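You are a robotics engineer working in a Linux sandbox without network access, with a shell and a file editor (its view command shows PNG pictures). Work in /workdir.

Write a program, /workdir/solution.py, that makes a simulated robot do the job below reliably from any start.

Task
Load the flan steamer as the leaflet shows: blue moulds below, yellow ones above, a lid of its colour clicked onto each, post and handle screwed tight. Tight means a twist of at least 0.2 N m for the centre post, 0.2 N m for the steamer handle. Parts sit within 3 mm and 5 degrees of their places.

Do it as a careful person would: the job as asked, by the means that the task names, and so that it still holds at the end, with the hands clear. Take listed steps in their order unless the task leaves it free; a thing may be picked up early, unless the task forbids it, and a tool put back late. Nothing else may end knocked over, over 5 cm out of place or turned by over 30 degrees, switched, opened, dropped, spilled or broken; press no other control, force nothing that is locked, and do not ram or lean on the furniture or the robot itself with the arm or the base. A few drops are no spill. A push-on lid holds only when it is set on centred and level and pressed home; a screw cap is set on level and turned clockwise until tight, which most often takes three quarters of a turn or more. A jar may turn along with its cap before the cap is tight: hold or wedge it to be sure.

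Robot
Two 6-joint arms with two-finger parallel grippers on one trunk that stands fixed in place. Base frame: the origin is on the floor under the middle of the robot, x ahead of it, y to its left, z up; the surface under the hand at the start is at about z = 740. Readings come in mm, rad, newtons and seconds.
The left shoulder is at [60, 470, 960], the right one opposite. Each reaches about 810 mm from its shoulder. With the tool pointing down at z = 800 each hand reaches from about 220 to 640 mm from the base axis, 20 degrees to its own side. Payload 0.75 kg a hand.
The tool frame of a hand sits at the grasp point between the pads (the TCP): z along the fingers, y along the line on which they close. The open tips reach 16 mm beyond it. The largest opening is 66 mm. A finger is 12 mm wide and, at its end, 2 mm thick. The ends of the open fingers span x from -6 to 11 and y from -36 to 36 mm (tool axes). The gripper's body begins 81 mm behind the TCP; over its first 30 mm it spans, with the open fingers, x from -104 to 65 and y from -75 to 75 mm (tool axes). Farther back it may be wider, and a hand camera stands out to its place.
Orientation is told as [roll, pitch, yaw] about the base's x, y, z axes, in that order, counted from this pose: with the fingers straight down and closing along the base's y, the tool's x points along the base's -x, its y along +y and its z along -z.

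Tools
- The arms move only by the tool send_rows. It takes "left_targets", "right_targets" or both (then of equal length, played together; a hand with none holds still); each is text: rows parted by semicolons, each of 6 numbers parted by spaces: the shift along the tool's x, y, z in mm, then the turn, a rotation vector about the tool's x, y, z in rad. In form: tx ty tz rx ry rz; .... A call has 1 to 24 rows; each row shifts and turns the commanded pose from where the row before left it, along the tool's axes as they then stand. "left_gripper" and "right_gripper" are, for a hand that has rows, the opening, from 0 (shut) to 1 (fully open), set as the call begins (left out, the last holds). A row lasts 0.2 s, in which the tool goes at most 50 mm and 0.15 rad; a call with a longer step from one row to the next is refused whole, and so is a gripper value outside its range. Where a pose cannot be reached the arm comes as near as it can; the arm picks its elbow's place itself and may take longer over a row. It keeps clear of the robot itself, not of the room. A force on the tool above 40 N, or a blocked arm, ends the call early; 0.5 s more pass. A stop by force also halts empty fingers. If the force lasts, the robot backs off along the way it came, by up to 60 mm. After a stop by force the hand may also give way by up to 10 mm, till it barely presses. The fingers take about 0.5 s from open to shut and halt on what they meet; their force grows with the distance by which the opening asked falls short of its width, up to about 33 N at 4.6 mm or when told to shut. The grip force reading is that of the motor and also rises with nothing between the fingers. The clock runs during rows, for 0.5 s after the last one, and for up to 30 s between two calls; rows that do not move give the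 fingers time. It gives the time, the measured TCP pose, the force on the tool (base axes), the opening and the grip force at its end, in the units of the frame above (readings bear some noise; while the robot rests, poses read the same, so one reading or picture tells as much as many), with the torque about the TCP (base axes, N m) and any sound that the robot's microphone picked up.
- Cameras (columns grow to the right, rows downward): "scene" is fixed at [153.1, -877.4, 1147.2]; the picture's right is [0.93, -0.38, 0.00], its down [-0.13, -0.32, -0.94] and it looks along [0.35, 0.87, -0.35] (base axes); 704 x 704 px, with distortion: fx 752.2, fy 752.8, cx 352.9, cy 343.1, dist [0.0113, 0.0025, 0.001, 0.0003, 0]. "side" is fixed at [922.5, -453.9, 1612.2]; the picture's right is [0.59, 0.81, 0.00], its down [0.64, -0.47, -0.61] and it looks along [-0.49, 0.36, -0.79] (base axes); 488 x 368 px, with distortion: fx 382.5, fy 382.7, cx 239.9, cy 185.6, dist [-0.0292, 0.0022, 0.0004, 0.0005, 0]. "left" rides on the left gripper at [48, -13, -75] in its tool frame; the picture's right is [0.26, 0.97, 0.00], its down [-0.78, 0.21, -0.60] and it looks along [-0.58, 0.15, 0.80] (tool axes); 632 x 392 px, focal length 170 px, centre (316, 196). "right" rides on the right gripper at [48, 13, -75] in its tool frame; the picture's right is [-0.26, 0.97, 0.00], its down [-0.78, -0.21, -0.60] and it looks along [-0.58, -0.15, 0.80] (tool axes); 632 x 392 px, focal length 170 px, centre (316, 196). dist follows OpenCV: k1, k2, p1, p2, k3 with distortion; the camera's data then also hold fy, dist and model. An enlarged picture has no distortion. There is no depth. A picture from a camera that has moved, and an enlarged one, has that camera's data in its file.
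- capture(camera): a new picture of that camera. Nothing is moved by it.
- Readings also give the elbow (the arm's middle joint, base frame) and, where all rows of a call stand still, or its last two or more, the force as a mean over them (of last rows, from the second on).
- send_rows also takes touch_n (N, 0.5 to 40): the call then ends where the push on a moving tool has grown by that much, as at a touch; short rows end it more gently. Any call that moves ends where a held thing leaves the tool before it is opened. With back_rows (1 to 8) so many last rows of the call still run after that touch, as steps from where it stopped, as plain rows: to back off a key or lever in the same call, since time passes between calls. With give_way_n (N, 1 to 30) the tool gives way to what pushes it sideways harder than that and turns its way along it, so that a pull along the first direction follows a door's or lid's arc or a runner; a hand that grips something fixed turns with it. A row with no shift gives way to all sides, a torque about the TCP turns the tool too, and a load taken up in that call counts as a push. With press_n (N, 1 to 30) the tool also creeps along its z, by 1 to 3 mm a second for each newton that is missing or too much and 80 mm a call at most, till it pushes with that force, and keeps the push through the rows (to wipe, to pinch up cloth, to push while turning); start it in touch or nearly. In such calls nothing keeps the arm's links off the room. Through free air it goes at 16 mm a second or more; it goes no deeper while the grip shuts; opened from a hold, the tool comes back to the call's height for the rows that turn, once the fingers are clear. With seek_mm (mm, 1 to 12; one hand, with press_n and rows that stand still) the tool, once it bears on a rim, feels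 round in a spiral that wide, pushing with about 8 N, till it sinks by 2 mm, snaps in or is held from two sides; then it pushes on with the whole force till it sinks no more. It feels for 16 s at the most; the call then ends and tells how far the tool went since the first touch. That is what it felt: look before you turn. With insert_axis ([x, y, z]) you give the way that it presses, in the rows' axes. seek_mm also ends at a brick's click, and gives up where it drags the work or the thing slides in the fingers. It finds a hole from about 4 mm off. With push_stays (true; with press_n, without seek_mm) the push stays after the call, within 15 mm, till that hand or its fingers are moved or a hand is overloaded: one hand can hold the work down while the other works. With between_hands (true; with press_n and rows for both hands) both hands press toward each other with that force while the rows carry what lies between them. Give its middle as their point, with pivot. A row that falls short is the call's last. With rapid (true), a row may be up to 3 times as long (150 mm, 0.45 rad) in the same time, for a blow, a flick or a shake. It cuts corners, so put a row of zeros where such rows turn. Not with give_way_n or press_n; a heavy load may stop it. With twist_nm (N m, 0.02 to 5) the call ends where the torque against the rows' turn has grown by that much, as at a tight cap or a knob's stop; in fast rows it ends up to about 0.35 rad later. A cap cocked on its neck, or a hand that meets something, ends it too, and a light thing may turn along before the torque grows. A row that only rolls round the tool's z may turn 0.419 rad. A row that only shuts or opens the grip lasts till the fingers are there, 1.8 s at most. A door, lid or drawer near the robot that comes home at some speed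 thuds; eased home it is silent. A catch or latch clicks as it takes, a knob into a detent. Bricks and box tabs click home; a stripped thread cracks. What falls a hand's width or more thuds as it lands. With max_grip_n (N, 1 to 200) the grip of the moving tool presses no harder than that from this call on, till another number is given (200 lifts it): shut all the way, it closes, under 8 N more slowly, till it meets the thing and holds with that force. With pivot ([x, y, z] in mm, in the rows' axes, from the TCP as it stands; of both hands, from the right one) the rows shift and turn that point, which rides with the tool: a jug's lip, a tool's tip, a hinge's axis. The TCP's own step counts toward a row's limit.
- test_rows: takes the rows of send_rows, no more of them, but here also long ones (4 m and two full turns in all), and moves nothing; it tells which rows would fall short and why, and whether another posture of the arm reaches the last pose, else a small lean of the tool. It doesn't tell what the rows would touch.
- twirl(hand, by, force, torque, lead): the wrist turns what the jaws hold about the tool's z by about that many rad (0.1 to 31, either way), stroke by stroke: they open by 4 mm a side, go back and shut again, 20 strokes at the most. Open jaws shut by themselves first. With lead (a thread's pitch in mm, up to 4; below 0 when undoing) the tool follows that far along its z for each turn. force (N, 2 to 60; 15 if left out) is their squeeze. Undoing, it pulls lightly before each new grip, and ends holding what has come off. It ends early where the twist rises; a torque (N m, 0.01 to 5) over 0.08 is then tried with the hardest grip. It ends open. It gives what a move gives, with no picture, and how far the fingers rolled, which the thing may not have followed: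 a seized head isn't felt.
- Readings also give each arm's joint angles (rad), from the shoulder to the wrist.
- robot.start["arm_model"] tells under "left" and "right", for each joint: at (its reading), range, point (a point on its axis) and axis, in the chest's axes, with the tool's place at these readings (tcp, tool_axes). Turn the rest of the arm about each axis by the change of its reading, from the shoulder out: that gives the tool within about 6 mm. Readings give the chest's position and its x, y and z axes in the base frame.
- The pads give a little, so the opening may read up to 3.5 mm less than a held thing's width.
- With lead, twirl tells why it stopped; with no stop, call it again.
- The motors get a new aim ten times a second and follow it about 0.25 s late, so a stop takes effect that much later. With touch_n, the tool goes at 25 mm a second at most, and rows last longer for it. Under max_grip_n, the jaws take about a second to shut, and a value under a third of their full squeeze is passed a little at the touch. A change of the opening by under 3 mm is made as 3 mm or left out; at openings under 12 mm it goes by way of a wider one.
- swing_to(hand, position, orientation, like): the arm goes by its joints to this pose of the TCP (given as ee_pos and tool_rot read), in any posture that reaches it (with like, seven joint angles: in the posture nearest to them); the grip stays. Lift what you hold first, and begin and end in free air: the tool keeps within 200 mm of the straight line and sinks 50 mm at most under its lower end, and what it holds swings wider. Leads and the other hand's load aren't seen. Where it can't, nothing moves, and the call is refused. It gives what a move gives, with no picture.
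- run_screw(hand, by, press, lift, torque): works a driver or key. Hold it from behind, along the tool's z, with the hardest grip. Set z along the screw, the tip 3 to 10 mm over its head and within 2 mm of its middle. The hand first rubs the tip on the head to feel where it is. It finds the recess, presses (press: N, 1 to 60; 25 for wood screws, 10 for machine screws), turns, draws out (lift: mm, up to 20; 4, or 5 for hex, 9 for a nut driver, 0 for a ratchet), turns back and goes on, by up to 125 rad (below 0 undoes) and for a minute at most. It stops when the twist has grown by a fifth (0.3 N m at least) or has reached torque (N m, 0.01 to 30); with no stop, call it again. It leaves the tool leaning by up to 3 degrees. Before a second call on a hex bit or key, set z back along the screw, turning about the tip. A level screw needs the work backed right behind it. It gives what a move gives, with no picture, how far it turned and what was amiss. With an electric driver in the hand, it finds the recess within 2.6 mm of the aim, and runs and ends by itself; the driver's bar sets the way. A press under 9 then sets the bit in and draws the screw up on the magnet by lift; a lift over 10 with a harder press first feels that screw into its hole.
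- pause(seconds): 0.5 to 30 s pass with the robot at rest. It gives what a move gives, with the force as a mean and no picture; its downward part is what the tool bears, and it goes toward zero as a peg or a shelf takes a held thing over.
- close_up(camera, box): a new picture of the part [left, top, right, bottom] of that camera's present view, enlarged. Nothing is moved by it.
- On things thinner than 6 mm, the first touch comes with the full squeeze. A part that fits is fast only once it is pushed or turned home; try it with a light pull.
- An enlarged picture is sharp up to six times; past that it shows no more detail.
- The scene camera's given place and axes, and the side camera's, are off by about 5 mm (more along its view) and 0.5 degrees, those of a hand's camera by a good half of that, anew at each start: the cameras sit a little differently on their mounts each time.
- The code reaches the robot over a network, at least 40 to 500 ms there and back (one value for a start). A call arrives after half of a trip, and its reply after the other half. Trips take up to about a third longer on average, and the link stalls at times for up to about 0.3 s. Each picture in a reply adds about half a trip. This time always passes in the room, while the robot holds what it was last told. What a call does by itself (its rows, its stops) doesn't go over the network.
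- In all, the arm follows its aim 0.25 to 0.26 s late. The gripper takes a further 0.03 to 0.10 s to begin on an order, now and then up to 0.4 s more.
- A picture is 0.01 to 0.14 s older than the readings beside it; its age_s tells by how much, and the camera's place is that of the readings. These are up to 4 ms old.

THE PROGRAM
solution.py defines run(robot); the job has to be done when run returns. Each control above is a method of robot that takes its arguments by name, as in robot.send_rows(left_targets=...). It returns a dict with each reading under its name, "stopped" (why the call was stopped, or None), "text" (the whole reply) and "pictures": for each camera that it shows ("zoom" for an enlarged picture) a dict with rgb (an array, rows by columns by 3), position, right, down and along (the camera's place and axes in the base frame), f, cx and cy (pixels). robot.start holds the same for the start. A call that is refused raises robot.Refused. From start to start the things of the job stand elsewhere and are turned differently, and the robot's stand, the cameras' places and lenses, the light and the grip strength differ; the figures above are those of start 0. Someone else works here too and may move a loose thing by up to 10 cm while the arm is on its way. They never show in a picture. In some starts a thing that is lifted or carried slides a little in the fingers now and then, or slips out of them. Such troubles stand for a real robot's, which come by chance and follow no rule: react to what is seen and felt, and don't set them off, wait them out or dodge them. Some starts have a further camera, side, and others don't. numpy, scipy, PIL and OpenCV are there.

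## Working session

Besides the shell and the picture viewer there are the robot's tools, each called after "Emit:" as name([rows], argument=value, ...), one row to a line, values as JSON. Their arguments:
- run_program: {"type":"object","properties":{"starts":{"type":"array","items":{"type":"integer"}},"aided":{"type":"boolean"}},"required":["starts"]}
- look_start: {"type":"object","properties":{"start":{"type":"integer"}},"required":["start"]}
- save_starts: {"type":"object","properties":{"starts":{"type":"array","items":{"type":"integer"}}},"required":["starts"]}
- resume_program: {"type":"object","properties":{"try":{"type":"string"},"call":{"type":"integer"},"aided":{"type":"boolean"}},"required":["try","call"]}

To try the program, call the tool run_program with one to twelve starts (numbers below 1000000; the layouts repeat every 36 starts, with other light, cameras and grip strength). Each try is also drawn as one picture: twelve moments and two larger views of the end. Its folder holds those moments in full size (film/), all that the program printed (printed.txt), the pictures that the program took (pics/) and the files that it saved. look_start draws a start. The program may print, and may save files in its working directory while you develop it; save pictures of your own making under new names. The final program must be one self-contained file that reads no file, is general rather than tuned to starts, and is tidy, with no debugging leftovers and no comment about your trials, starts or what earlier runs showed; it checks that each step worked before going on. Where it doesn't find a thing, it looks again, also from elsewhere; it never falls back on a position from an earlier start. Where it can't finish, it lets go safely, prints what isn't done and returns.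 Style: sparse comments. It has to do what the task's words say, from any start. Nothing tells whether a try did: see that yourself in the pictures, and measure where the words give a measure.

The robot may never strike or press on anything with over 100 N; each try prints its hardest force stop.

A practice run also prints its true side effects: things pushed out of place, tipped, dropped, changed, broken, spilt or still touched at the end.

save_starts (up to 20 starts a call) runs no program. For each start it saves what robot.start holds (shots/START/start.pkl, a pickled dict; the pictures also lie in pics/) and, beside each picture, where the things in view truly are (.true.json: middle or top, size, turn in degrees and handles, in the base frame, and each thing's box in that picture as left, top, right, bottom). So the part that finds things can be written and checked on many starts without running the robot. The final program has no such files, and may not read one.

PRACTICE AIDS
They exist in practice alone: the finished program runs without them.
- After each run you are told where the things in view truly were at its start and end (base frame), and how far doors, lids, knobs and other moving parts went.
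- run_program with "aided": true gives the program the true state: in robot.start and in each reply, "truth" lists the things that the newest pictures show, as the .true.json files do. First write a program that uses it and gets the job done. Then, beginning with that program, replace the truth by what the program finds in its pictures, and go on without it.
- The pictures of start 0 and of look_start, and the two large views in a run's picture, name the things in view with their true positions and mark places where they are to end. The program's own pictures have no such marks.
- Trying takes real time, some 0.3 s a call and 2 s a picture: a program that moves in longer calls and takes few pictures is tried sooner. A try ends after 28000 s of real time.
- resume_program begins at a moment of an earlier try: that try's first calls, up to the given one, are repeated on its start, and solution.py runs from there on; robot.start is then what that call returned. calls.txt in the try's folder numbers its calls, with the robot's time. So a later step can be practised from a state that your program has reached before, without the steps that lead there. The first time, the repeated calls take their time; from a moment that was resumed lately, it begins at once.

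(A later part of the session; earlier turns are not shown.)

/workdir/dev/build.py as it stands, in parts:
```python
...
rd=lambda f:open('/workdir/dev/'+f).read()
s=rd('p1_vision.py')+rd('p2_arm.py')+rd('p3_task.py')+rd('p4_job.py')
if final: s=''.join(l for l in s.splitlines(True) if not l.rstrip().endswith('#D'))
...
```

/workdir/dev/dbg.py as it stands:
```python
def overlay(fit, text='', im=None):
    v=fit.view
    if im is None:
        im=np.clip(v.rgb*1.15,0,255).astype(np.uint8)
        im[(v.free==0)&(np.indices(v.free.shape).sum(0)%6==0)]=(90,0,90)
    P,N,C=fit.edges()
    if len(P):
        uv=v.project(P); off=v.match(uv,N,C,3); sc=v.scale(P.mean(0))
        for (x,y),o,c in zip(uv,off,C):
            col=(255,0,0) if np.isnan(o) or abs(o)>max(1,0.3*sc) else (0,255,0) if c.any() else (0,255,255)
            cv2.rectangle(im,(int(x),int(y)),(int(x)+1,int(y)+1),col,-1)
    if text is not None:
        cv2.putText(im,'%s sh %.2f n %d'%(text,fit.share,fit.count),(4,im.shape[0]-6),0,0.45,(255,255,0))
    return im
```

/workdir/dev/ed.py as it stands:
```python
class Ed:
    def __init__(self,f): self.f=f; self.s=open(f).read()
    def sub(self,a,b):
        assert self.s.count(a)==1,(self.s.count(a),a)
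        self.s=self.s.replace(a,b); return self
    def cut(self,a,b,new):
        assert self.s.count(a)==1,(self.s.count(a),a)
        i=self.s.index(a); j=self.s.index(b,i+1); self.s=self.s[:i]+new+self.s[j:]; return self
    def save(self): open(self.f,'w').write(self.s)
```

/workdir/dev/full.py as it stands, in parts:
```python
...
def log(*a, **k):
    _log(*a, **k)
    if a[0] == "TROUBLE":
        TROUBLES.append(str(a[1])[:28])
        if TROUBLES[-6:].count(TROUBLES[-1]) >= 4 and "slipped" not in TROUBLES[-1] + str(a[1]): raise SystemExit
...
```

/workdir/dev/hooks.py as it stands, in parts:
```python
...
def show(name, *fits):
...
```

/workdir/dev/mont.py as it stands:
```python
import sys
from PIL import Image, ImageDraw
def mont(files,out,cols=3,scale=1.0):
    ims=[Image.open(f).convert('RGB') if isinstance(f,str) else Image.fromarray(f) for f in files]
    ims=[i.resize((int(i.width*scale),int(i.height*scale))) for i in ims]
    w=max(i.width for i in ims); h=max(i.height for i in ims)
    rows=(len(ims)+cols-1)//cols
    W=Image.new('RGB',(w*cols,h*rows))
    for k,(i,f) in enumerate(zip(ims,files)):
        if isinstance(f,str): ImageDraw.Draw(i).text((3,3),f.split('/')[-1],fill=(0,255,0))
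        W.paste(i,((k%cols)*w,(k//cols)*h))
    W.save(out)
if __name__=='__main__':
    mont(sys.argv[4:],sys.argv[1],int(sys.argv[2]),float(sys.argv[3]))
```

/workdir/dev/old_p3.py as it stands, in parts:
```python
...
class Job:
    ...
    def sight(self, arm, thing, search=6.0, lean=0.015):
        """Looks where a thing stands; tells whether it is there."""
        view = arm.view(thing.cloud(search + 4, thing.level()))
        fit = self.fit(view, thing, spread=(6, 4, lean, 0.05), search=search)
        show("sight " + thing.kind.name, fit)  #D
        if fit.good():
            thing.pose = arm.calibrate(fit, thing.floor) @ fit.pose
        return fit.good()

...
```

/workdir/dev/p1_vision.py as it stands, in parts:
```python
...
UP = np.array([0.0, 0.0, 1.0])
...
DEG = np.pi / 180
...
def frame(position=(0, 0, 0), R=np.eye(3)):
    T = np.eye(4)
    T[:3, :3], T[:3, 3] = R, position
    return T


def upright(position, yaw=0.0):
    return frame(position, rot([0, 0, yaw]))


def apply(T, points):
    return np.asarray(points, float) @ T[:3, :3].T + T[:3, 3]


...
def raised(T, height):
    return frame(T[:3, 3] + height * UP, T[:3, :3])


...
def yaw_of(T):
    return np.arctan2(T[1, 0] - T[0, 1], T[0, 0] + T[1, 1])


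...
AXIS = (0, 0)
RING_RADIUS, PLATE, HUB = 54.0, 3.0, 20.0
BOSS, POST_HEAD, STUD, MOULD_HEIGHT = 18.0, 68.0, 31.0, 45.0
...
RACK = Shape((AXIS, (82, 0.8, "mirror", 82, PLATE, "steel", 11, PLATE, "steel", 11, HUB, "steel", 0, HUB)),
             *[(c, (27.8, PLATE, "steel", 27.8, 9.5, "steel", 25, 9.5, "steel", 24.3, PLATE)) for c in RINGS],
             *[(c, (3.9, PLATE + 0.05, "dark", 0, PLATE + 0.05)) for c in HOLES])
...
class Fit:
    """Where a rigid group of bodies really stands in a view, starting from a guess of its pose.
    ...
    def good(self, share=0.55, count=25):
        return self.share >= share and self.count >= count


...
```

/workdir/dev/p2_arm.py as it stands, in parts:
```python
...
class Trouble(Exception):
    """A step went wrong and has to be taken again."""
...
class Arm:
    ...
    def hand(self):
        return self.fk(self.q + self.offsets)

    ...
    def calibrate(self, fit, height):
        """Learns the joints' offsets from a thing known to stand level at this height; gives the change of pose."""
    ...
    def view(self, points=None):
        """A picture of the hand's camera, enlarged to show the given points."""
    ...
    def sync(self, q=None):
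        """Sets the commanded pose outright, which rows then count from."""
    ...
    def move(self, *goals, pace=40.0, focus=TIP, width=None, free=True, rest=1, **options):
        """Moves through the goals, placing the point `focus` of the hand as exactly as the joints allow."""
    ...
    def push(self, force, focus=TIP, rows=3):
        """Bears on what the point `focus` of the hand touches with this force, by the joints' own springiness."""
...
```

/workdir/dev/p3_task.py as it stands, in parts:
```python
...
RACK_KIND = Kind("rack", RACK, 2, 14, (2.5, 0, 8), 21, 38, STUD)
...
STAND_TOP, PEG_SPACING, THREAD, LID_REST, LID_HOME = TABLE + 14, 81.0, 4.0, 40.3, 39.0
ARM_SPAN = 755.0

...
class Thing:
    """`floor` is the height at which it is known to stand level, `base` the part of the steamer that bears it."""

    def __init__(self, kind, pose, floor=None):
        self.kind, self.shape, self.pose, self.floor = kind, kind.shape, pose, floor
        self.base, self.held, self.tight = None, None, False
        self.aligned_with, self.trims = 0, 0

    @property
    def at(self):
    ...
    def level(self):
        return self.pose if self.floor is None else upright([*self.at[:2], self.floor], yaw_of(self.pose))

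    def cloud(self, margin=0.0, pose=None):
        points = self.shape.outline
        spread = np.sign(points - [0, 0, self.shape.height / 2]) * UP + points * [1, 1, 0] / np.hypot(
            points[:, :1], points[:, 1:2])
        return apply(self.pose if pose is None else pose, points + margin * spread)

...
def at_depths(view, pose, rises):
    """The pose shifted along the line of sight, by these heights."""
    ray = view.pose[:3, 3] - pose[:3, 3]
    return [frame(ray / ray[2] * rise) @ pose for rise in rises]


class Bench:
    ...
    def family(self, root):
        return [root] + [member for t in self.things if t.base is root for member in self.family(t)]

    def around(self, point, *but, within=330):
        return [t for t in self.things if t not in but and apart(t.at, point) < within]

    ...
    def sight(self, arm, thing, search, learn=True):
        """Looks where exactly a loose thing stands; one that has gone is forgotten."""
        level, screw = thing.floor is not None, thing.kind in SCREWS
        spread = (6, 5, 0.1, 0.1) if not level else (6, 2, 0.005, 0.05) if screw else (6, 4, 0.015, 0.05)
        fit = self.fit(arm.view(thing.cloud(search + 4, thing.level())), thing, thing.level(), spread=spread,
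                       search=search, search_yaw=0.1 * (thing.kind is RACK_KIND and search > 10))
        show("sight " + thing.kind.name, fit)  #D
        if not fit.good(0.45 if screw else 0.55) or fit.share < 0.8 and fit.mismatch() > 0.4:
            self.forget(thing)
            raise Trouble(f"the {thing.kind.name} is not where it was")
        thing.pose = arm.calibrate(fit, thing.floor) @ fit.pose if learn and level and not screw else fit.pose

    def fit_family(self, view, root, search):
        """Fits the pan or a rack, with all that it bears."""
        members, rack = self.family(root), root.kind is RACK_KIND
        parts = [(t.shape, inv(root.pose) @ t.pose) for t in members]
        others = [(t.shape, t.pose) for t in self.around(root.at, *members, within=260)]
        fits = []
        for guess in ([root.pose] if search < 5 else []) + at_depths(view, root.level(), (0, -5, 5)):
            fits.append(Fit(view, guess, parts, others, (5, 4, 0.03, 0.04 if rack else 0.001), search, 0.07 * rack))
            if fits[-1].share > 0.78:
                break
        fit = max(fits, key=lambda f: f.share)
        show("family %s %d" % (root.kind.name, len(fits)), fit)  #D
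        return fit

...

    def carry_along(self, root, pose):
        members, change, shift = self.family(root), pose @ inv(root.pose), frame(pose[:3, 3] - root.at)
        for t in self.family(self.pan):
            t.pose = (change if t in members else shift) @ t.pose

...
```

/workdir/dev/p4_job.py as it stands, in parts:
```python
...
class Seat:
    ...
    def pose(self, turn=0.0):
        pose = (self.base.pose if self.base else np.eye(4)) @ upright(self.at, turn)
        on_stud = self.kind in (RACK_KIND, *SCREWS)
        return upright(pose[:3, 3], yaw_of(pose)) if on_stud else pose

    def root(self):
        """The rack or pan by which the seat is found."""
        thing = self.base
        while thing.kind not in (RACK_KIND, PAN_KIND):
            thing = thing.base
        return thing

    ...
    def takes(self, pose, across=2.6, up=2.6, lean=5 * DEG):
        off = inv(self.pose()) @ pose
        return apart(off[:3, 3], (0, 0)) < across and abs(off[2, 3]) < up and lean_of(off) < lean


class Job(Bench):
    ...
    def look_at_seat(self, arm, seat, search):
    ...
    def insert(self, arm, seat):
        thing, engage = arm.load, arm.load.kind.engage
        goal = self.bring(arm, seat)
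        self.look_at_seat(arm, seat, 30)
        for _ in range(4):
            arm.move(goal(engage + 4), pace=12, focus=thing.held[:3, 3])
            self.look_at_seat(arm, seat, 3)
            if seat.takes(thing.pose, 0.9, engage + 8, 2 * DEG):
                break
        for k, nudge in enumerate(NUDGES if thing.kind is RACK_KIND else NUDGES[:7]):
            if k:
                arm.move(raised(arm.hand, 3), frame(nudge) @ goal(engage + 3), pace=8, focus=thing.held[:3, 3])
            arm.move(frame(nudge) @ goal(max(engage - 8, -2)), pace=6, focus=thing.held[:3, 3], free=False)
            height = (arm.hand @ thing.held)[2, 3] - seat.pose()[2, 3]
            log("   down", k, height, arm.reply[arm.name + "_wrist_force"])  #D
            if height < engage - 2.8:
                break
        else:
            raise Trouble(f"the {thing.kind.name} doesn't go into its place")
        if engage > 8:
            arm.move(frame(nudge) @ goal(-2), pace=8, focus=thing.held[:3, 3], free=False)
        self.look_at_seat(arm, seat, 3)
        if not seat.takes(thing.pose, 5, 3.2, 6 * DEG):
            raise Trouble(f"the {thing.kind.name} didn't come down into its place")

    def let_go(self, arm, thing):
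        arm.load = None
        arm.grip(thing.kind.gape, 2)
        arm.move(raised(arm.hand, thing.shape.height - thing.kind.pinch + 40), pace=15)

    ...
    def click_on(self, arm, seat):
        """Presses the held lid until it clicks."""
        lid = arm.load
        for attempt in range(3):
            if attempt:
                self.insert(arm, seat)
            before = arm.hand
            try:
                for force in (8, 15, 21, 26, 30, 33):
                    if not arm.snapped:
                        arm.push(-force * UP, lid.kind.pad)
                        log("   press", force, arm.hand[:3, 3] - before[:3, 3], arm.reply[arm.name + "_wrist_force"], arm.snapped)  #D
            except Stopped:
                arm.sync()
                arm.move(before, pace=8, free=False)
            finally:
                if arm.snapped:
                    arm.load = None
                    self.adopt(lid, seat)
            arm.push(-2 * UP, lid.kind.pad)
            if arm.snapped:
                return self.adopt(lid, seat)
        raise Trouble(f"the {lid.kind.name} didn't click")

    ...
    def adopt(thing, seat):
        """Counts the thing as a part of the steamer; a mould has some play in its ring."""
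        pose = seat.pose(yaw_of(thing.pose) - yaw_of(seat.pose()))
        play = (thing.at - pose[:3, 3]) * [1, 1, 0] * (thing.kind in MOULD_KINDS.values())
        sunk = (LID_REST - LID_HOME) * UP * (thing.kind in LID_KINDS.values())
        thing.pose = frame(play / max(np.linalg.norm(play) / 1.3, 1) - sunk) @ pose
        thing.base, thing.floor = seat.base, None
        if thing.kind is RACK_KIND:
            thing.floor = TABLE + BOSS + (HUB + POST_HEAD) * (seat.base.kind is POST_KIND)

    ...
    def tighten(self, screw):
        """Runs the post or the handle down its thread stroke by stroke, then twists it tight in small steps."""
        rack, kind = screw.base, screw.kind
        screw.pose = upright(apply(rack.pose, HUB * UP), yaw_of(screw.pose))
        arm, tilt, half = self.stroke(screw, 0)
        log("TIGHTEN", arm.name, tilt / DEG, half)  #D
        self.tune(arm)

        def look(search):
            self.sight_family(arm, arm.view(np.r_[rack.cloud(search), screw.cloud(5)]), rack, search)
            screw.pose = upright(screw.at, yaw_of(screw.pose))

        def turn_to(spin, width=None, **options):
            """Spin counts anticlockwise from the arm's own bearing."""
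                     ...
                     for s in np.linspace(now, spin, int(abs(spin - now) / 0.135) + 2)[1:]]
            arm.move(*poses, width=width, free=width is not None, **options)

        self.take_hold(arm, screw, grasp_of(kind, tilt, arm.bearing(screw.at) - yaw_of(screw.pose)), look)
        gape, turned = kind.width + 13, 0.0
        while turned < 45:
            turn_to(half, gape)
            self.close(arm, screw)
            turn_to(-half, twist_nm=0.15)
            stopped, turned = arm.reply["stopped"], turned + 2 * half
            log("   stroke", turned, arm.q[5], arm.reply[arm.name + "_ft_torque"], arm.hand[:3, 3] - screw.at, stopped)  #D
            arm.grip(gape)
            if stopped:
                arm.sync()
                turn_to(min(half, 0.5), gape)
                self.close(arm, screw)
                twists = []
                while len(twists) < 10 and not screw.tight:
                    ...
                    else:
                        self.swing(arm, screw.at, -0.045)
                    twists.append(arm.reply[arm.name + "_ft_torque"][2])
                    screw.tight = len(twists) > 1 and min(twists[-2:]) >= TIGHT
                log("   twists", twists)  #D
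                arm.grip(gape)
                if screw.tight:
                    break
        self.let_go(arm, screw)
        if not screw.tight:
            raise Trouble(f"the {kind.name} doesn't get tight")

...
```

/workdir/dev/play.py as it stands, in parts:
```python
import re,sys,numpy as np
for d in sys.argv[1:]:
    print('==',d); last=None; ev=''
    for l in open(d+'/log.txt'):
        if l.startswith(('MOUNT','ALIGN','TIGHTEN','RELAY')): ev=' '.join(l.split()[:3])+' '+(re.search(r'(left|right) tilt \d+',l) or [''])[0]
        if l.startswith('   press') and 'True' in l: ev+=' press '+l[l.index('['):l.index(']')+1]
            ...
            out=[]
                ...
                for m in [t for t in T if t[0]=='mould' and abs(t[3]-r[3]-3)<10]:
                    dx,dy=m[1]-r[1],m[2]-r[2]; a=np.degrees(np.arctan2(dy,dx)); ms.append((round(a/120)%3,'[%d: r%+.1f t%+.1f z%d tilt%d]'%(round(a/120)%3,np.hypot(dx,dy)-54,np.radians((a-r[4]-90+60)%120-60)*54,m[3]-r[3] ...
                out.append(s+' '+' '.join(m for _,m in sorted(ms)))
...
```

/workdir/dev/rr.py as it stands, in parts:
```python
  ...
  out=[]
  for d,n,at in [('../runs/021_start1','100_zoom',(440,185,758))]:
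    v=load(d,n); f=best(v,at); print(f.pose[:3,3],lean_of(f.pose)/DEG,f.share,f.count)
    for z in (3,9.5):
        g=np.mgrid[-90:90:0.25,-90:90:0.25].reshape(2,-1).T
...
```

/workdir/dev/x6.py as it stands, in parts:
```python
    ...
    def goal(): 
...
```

View /workdir/dev/m.png

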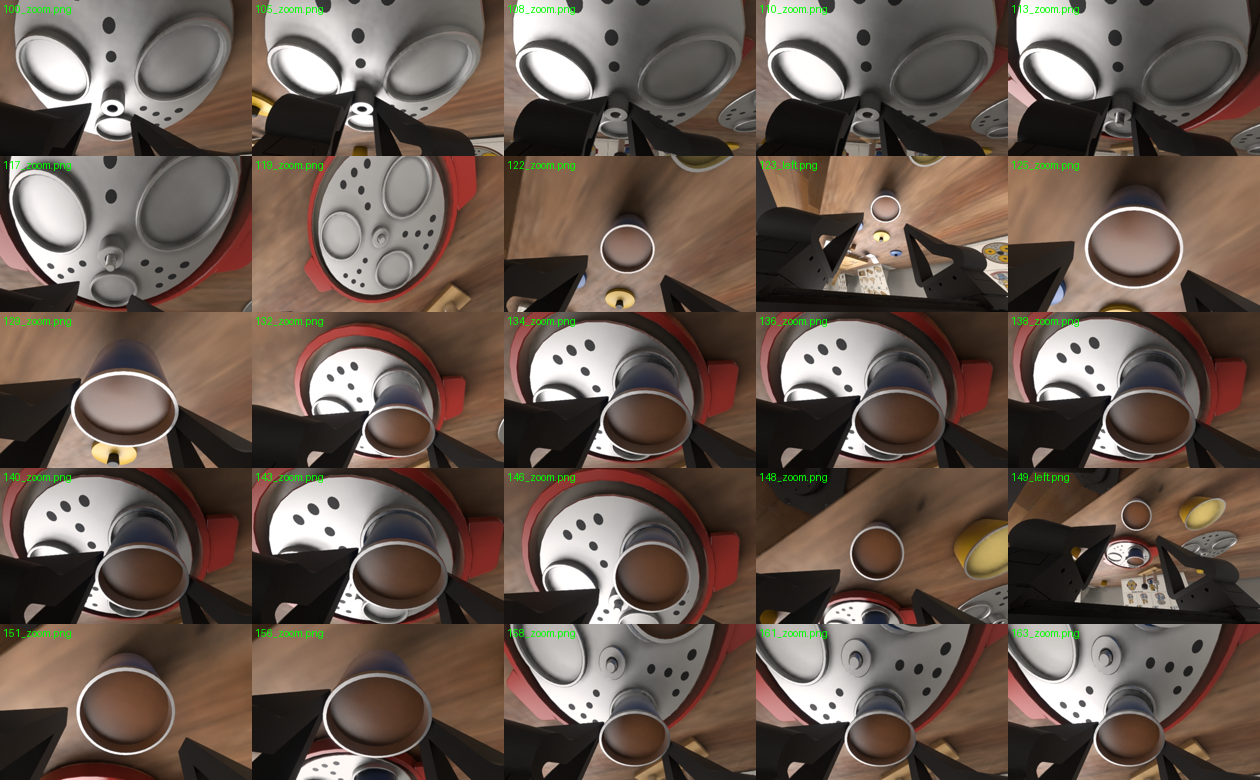

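```bash
cd /workdir/dev && sed -i "s/\[('..\/runs\/021_start1','100_zoom',(440,185,758))\]/[('..\/runs\/021_start1','119_zoom',(440,185,758)),('..\/runs\/021_start1','117_zoom',(440,185,758))]/; s/for z in (3,9.5)/for z in (9.5,)/" rr.py; python rr.py
```

```text
[432.48188888 165.3854578  754.52328119] 4.251782353734573 0.8647686832740212 281
[439.3381858  179.36131344 754.9679609 ] 3.4146614589599333 0.8116883116883119 308
```

View /workdir/dev/m.png

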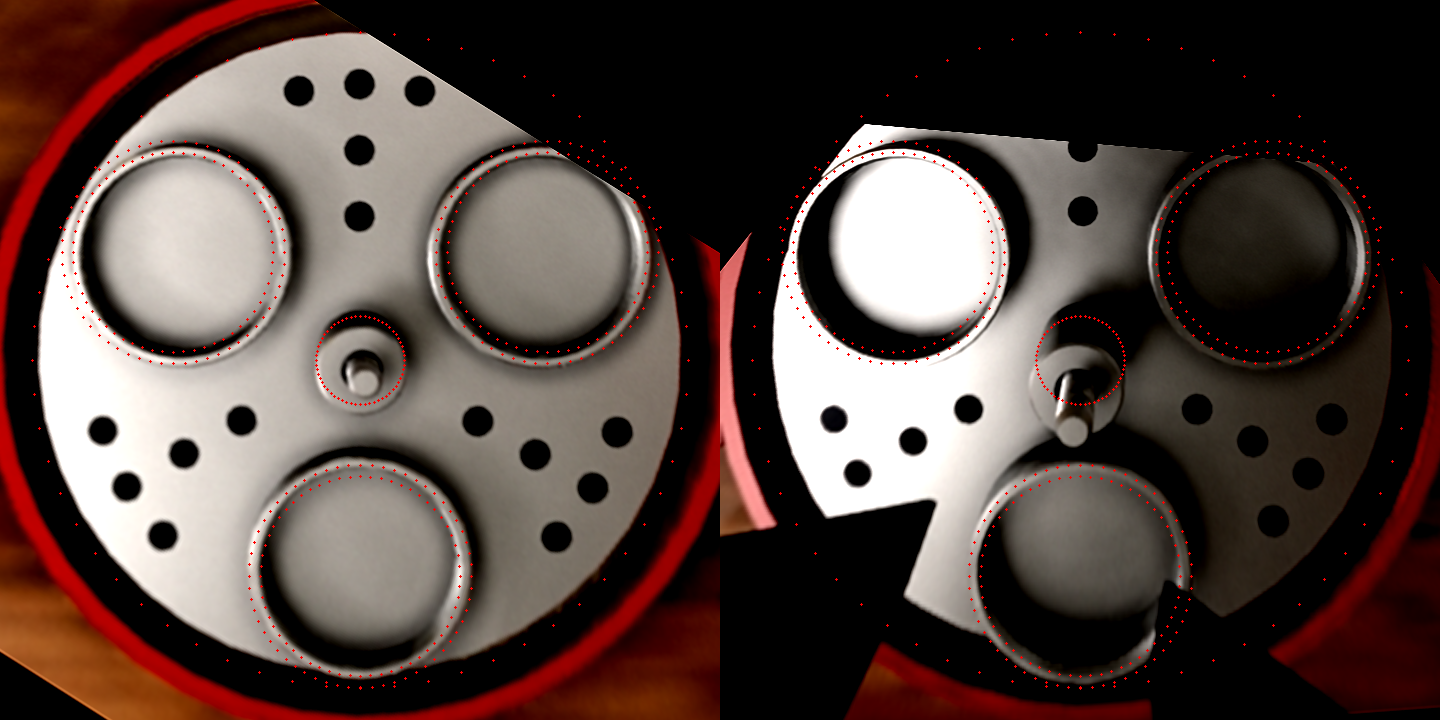

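```bash
cd /workdir/runs/021_start1 && grep -v "TEXT\|^   slid\|  move\|TRUTH" log.txt | sed -n '/MOUNT post/,/MOUNT yellow mould/p' | cut -c1-170 | head -90
```

```text
MOUNT post [601.9 255.8 753.3] left tilt 15.0 [ 0.  0. 24.]
  v131 sight post | [604.3 256.5 749.3] lean 0.1 yaw 5.6 sh 0.72 n 89
  v132 found blue mould 0.02 | [749.3 220.2 737.7] lean 2.2 yaw 0.6 sh 0.24 n 318
  v133 sight post | [603.8 256.1 752.7] lean 0.2 yaw 5.5 sh 0.71 n 175
gripped post 28.6 27.8
  v134 held post | [611.4 253.3 771.7] lean 2.3 yaw 5.1 sh 0.52 n 168
  v135 held post | [434.8 189.6 808.1] lean 0.6 yaw -7.5 sh 0.53 n 113
  v136 family rack 3 | [439.8 186.9 755.5] lean 1.7 yaw 1.2 sh 0.58 n 325
   off [-5.6  3.1 28.7 -0.5  0.3]
  v137 held post | [438.5 187.4 790.3] lean 0.4 yaw -8.6 sh 0.59 n 121
  v138 family rack 4 | [440.  186.6 756.3] lean 1.6 yaw 1.2 sh 0.53 n 324
   off [-2.1  1.2 10.  -0.1  0.3]
  v139 held post | [438.8 187.3 789.6] lean 0.4 yaw -8.7 sh 0.58 n 120
  v140 family rack 4 | [439.5 187.1 755.4] lean 1.6 yaw 1.2 sh 0.54 n 321
   off [-1.3  0.5 10.2 -0.1  0.4]
  v141 held post | [439.5 186.7 790.1] lean 0.3 yaw -8.7 sh 0.55 n 117
  v142 family rack 4 | [439.9 186.8 755.8] lean 1.5 yaw 1.2 sh 0.52 n 322
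   off [-1.   0.2 10.3 -0.2  0.2]
  v143 held post | [440.5 186.  790.7] lean 0.3 yaw -8.7 sh 0.58 n 116
  v144 family rack 4 | [440.1 186.9 756.5] lean 2.0 yaw 1.3 sh 0.53 n 334
   off [-0.1 -0.3 10.2 -0.2  0.2]
   down 0 3.61 [-1.8, 1.2, 10.6]
  v145 held post | [441.7 186.  784.4] lean 0.1 yaw -8.7 sh 0.59 n 115
  v146 family rack 4 | [439.6 187.2 755.6] lean 2.5 yaw 1.2 sh 0.55 n 328
   off [ 1.3 -0.5  4.8  0.   0. ]
TROUBLE the post didn't come down into its place
  v147 held post | [439.8 187.3 830.1] lean 0.9 yaw -8.7 sh 0.61 n 162
  v148 held post | [309.2 298.  794.4] lean 4.4 yaw -5.1 sh 0.65 n 169
   touch 7 5.98 [0.8, -1.1, 1.6]
   touch 1 -0.11 [0.7, -1.2, 1.4]
   touch -4 -1.89 [-2.0, 2.8, 9.5]
   touch -9 -2.31 [-2.3, 3.7, 18.3]
MARK setting a post in its place call 329 t 357.8 {'swing_to': (4, 7), 'send_rows': (183, 506), 'capture': (36, 57), 'close_up': (106, 157)}
MOUNT post [316.8 295.3 737.8] left tilt 10.0 [ 0.  0. 24.]
  v149 sight post | [312.6 299.5 733.1] lean 0.2 yaw -11.2 sh 0.83 n 105
  v150 sight post | [312.9 298.5 734. ] lean 0.3 yaw -2.1 sh 0.60 n 177
gripped post 28.6 28.0
  v151 held post | [315.1 297.8 762.2] lean 0.3 yaw -2.1 sh 0.47 n 173
  v152 held post | [438.5 189.6 804.7] lean 0.9 yaw -8.9 sh 0.68 n 112
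  v153 family rack 3 | [440.1 188.3 758.4] lean 2.2 yaw 1.8 sh 0.52 n 338
   off [-2.   2.1 22.3 -0.   0.9]
  v154 held post | [439.  188.5 791.3] lean 0.7 yaw -8.0 sh 0.80 n 112
  v155 family rack 4 | [439.7 186.8 756.6] lean 1.9 yaw 1.1 sh 0.57 n 304
   off [-1.2  2.4 10.7  0.5  0.5]
  v156 held post | [438.4 187.  791.8] lean 0.4 yaw -9.3 sh 0.79 n 112
  v157 family rack 4 | [439.7 187.  756.8] lean 2.3 yaw 1.2 sh 0.54 n 315
   off [-2.   0.6 11.1  0.3  0.1]
  v158 held post | [438.9 186.3 791.1] lean 0.3 yaw -9.4 sh 0.76 n 112
  v159 family rack 4 | [439.9 187.  756.1] lean 2.4 yaw 1.2 sh 0.52 n 314
   off [-1.7  0.  11.   0.3  0.1]
  v160 held post | [439.  186.9 790.2] lean 0.3 yaw -9.3 sh 0.79 n 112
  v161 family rack 4 | [439.5 186.9 755.9] lean 2.3 yaw 1.1 sh 0.54 n 308
   off [-1.2  0.7 10.3  0.3  0.1]
   down 0 -0.06 [0.1, 0.9, 5.5]
  v162 held post | [439.9 188.7 780.7] lean 0.4 yaw -8.9 sh 0.77 n 109
  v163 family rack 4 | [440.  186.9 756.2] lean 2.1 yaw 1.1 sh 0.51 n 307
   off [-0.6  2.5  0.6  0.2  0.3]
  v164 family rack 4 | [439.6 188.9 758.8] lean 0.7 yaw 3.0 sh 0.56 n 534
  v165 check post | [440.  188.7 779.7] lean 0.2 yaw -8.9 sh 0.78 n 101
   placed [ 0.6 -0.3 -3.1 -0.   0.2  0. ]
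MARK setting a post in its place call 353 t 380.7 {'swing_to': (4, 7), 'send_rows': (196, 540), 'capture': (37, 58), 'close_up': (116, 171)}
TIGHTEN left 0.0 2.75
  v166 family rack 3 | [439.2 188.9 758.4] lean 0.3 yaw 2.7 sh 0.57 n 557
  v167 family rack 3 | [438.8 188.8 758.3] lean 0.3 yaw 2.6 sh 0.50 n 559
TROUBLE the steamer is not where it was
MARK tightening the post call 360 t 389.3 {'swing_to': (5, 8), 'send_rows': (200, 548), 'capture': (37, 58), 'close_up': (118, 173)}
TIGHTEN left 0.0 2.75
  v168 pan | [438.7 189.  739.3] lean 0.7 yaw -0.0 sh 0.66 n 201
  v169 pan | [439.1 188.9 739.5] lean 0.7 yaw -0.0 sh 0.72 n 190
heading 2.59
  v170 family rack 3 | [440.2 188.9 759.2] lean 0.6 yaw 2.8 sh 0.55 n 551
  v171 family rack 3 | [440.2 189.  759.2] lean 0.4 yaw 2.6 sh 0.52 n 566
gripped post 28.4 27.5
   stroke 5.5 -2.75 [0.09, -0.12, 0.08] [-3.  -0.3 61.9] None
gripped post 28.6 28.2
   stroke 11.0 -2.73 [0.13, -0.05, 0.11] [-3.1 -0.2 60.6] None
gripped post 28.6 27.7
   stroke 16.5 -2.73 [0.15, -0.16, 0.14] [-3.2 -0.6 59.6] None
gripped post 28.6 27.5
   stroke 22.0 -0.14 [0.07, 0.06, -0.52] [-3.  -0.  59.6] stopped in row 10 (left hand): the torque grew by the amount asked; the commanded pose is now the measured one
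gripped post 28.4 27.7
   twists [0.51, 0.51]
MARK tightening the post call 392 t 447.0 {'swing_to': (6, 10), 'send_rows': (227, 656), 'capture': (38, 59), 'close_up': (121, 177)}
MARK bringing the handle within reach call 392 t 447.0 {'swing_to': (6, 10), 'send_rows': (227, 656), 'capture': (38, 59), 'close_up': (121, 177)}
MOUNT rack [516.7 451.1 740.8] left tilt 15.0 [ 0.  0. 68.]
  v172 family rack 3 | [439.2 189.8 759. ] lean 0.8 yaw 2.7 sh 0.54 n 590
  v173 family rack 4 | [438.2 189.1 758.3] lean 0.6 yaw 2.5 sh 0.55 n 622
  v174 sight rack | [516.2 451.1 738. ] lean 0.9 yaw -6.5 sh 0.88 n 236
  v175 sight rack | [517.  450.9 738.2] lean 0.6 yaw -6.5 sh 0.85 n 209
gripped rack 21.1 27.9
```

```bash
cd /workdir/dev && R=../runs/021_start1; python mont.py m.png 2 1.0 $R/v146.jpg $R/v145.jpg $R/v167.jpg $R/v173.jpg
```

```text
(no output)
```

View /workdir/dev/m.png

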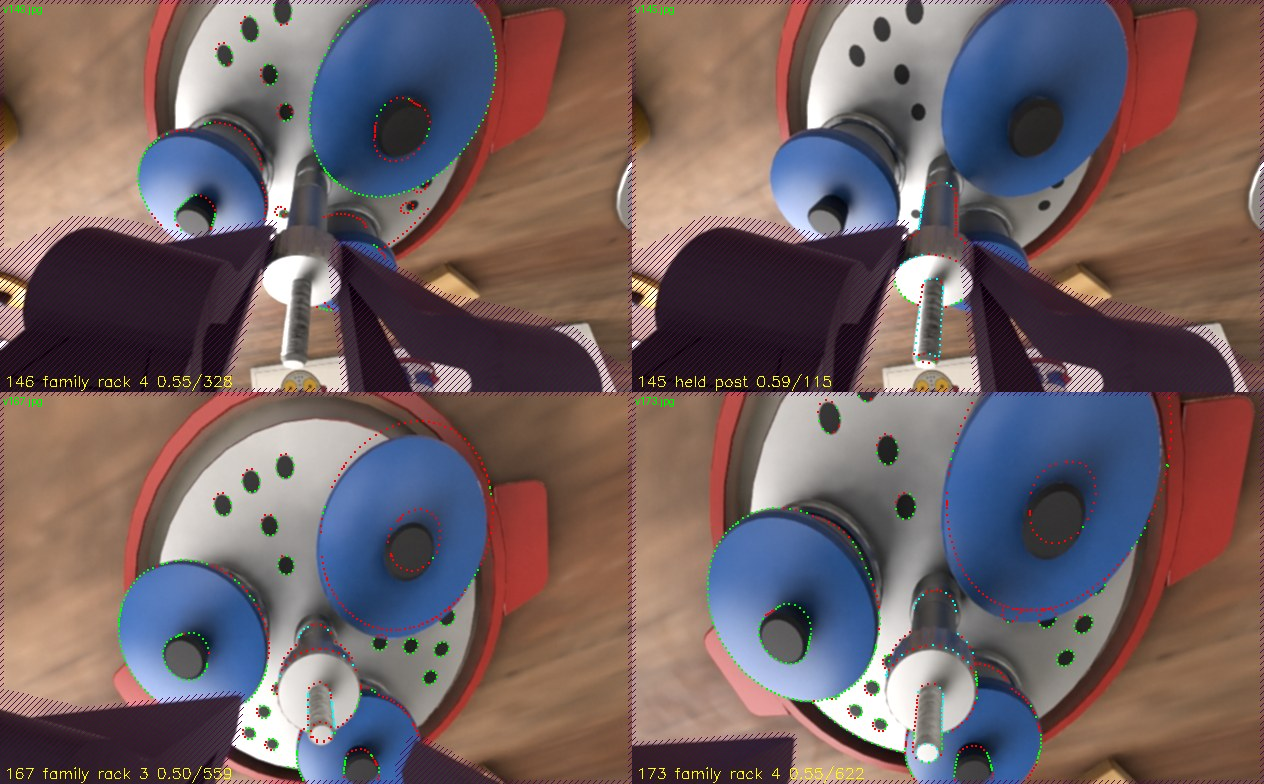

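```bash
cd /workdir/dev && cat > e.py <<'E'
from ed import Ed
Ed('p1_vision.py').sub("RING_RADIUS, PLATE, HUB = 54.0,","RING_RADIUS, PLATE, HUB = 52.0,").sub(
 '(27.8, PLATE, "steel", 27.8, 9.5, "steel", 25, 9.5, "steel", 24.3, PLATE)','(27.5, PLATE, "steel", 27.5, 9, "steel", 24.8, 9, "steel", 24.3, PLATE)').save()
e=Ed('p3_task.py')
e.sub("self.base, self.held, self.tight = None, None, False","self.base, self.home, self.held, self.tight = None, None, None, False")
e.sub('''`floor` is the height at which it is known to stand level, `base` the part of the steamer that bears it."""''','''`floor`: the height at which it is known to stand level; `base`: the part that bears it, at the point `home`."""''')
e.cut("        fit = self.fit(arm.view(thing.cloud(search + 4, thing.level())), thing","        show(\"sight \"",'''        view = arm.view(thing.cloud(search + 4, thing.level()))
        fit = max((self.fit(view, thing, thing.level(), spread=spread, search=span,
                            search_yaw=0.1 * (thing.kind is RACK_KIND and span > 10))
                   for span in {search, min(search, 9) if screw else search}), key=lambda f: f.share)
''')
e.cut("    def fit_family(","    def carry_along",'''    def fit_group(self, view, root, guess, spread, search=0.0, search_yaw=0.0):
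        """Fits a part of the steamer with all that it bears."""
        members = self.family(root)
        others = [(t.shape, t.pose) for t in self.around(root.at, *members, within=260)]
        return Fit(view, guess, [(t.shape, inv(root.pose) @ t.pose) for t in members], others, spread, search, search_yaw)

    def fit_family(self, view, root, search):
        rack, fits = root.kind is RACK_KIND, []
        for guess in ([root.pose] if search < 5 else []) + at_depths(view, root.level(), (0, -5, 5)):
            fits.append(self.fit_group(view, root, guess, (5, 4, 0.03, 0.04 if rack else 0.001), search, 0.07 * rack))
            if fits[-1].share > 0.75:
                break
        fit = max(fits, key=lambda f: f.share)
        show("family %s %d" % (root.kind.name, len(fits)), fit)  #D
        return fit

    def sight_family(self, arm, view, root, search, learn=False):
        fit, before = self.fit_family(view, root, search), root.pose
        if fit.good(0.4, 40):
            self.carry_along(root, fit.pose)
            if root.kind is RACK_KIND and sum(self.settle(view, t) for t in self.things if t.base is root) > 0.4:
                fit = self.fit_group(view, root, root.pose, (3, 3, 0.02, 0.03), 1)
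                show("settled", fit)  #D
        if fit.good(0.5, 40):
            return self.carry_along(root, arm.calibrate(fit, root.floor) @ fit.pose if learn else fit.pose)
        self.carry_along(root, before)
        if search > 5 or fit.count > 40 and fit.share < 0.35:
            self.lookouts.pop(arm, None)
            raise Trouble("the steamer is not where it was")

    def settle(self, view, thing):
        """Follows a mould or a screw within its play on the rack; tells how far it had moved."""
        fit, rack = self.fit_group(view, thing, thing.pose, (0.8, 0.4, 0.005, 0.001), 2.5), thing.base
        if not fit.good(0.6, 50):
            return 0
        play = (apply(inv(rack.pose), fit.pose[:3, 3]) - thing.home) * [1, 1, 0]
        shift = apply(rack.pose, thing.home + play / max(np.linalg.norm(play) / PLAY, 1)) - thing.at
        log("   settle", thing.kind.name, play, shift, fit.share, fit.count)  #D
        for member in self.family(thing):
            member.pose = frame(shift) @ member.pose
        return np.linalg.norm(shift)

''')
e.sub("ARM_SPAN = 755.0","ARM_SPAN, PLAY = 755.0, 1.8")
e.save()
e=Ed('p4_job.py')
e.cut("            if height < engage - 2.8:","    def let_go",'''            if height < engage - 2.8:
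                if engage > 8:
                    arm.move(frame(nudge) @ goal(-2), pace=8, focus=thing.held[:3, 3], free=False)
                self.look_at_seat(arm, seat, 3)
                if seat.takes(thing.pose, 4, 3, 6 * DEG):
                    return
        raise Trouble(f"the {thing.kind.name} doesn't go into its place")

''')
e.cut("            before = arm.hand\n","        raise Trouble(f\"the {lid.kind.name} didn't click\")",'''            before, arm.load = arm.hand, None
            try:
                for force in (8, 15, 21, 26, 30, 33):
                    if not arm.snapped:
                        arm.push(-force * UP, lid.kind.pad)
                        log("   press", force, arm.hand[:3, 3] - before[:3, 3], arm.reply[arm.name + "_wrist_force"], arm.snapped)  #D
            except Stopped:
                arm.sync()
                arm.move(before, pace=8, free=False)
            arm.push(-2 * UP, lid.kind.pad)
            if arm.snapped:
                return self.adopt(lid, seat)
            arm.load = lid
            arm.move(raised(before, 10), pace=10)
''')
e.sub("np.linalg.norm(play) / 1.3, 1)","np.linalg.norm(play) / PLAY, 1)")
e.sub("thing.base, thing.floor = seat.base, None","thing.base, thing.home, thing.floor = seat.base, seat.at, None")
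e.sub("        screw.pose = upright(apply(rack.pose, HUB * UP), yaw_of(screw.pose))\n","")
e.sub("            turn_to(-half, twist_nm=0.15)\n","            turn_to(-half, twist_nm=0.15)\n")
e.sub('''        self.let_go(arm, screw)
        if not screw.tight:''','''        screw.home = HUB * UP
        screw.pose = upright(apply(rack.pose, screw.home), yaw_of(screw.pose))
        self.let_go(arm, screw)
        if not screw.tight:''')
e.save()
E
python e.py && sed -i 's/-54,np.radians((a-r\[4\]-90+60)%120-60)\*54/-52,np.radians((a-r[4]-90+60)%120-60)*52/' play.py && grep -n "54" play.py; python build.py full.py && grep -v "TEXT\|^   slid\|  move\|TRUTH" ../runs/021_start1/log.txt | grep -A12 "MOUNT rack \[516" | tail -3;  grep -v "TEXT\|^   slid\|  move\|TRUTH" ../runs/021_start1/log.txt | sed -n '/gripped rack 21.1/,/MOUNT yellow mould/p' | cut -c1-170 | head -60
```

```text
1851 lines
  v179 held rack | [436.  188.6 881.5] lean 0.1 yaw -39.8 sh 0.58 n 147
   off [-1.4 -0.9 35.3  0.1  0.1]
  v180 held rack | [436.9 188.9 880.1] lean 1.0 yaw -39.5 sh 0.65 n 149
gripped rack 21.1 27.9
  v176 held rack | [515.6 450.8 760. ] lean 0.6 yaw -6.2 sh 0.72 n 148
  v177 held rack | [435.  190.6 895.1] lean 0.2 yaw -39.4 sh 0.65 n 153
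  v178 family rack 3 | [437.9 189.3 758. ] lean 0.0 yaw 2.5 sh 0.00 n 0
   off [-2.4  1.1 48.9 -0.  -0.2]
  v179 held rack | [436.  188.6 881.5] lean 0.1 yaw -39.8 sh 0.58 n 147
   off [-1.4 -0.9 35.3  0.1  0.1]
  v180 held rack | [436.9 188.9 880.1] lean 1.0 yaw -39.5 sh 0.65 n 149
   off [-0.6 -0.6 33.9  0.2  0.9]
   down 0 22.18 [0.6, -1.3, 1.2]
  v181 held rack | [437.9 188.7 845.8] lean 0.8 yaw -40.2 sh 0.72 n 153
   off [ 0.4 -0.7 -0.4  0.2 -0.8]
  v182 check rack | [437.7 188.8 846.5] lean 0.6 yaw -40.1 sh 0.89 n 255
   placed [ 0.3 -0.7  0.3  0.4  0.4  0.1]
MARK setting a rack in its place call 417 t 473.7 {'swing_to': (6, 10), 'send_rows': (241, 699), 'capture': (39, 61), 'close_up': (131, 190)}
  v183 family rack 1 | [438.3 189.8 847.5] lean 0.0 yaw -40.2 sh 0.79 n 285
ALIGN 42.75 0
  v184 family rack 1 | [437.9 189.5 845.8] lean 0.8 yaw -40.3 sh 0.79 n 199
  v185 family rack 3 | [438.1 189.4 846.4] lean 0.4 yaw -40.2 sh 0.77 n 185
gripped rack 20.9 27.8
  v186 family rack 4 | [437.7 189.4 845.9] lean 0.6 yaw 2.2 sh 0.74 n 163
   left to turn 0.3
MARK turning the rack call 429 t 488.1 {'swing_to': (6, 10), 'send_rows': (249, 726), 'capture': (39, 61), 'close_up': (135, 195)}
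  v187 family rack 1 | [437.2 190.8 846.5] lean 0.2 yaw 2.4 sh 0.80 n 314
ALIGN 0.21 1
MARK turning the rack call 431 t 489.9 {'swing_to': (6, 10), 'send_rows': (250, 728), 'capture': (39, 61), 'close_up': (136, 196)}
RELAY yellow mould [ 695.  -194.5  739.6] right [528.  -21.7 740. ]
  v188 sight yellow mould | [ 702.3 -202.6  737.9] lean 0.3 yaw -0.3 sh 0.97 n 258
  v189 sight yellow mould | [ 702.4 -201.2  739.5] lean 0.1 yaw -0.3 sh 0.98 n 371
  v190 sight yellow mould | [ 703.6 -202.2  740.1] lean 0.1 yaw -0.3 sh 0.98 n 363
  v191 sight yellow mould | [ 702.8 -201.9  739.2] lean 0.1 yaw -0.3 sh 0.98 n 365
gripped yellow mould 54.2 27.2
  v192 held yellow mould | [ 699.2 -204.6  760.3] lean 0.7 yaw -1.1 sh 0.86 n 300
  v193 held yellow mould | [524.4 -17.9 790.4] lean 0.4 yaw 20.5 sh 0.82 n 301
   touch 7 0.99 [-1.3, -0.6, 3.2]
   touch 1 1.62 [-5.9, -4.7, 2.0]
   touch -4 1.73 [-3.1, -0.8, 6.9]
MARK setting a yellow mould in its place call 453 t 516.9 {'swing_to': (6, 10), 'send_rows': (264, 768), 'capture': (41, 63), 'close_up': (142, 203)}
MOUNT yellow mould [529.3 -19.2 741.8] left tilt 30.0 [54.  0.  3.]
```

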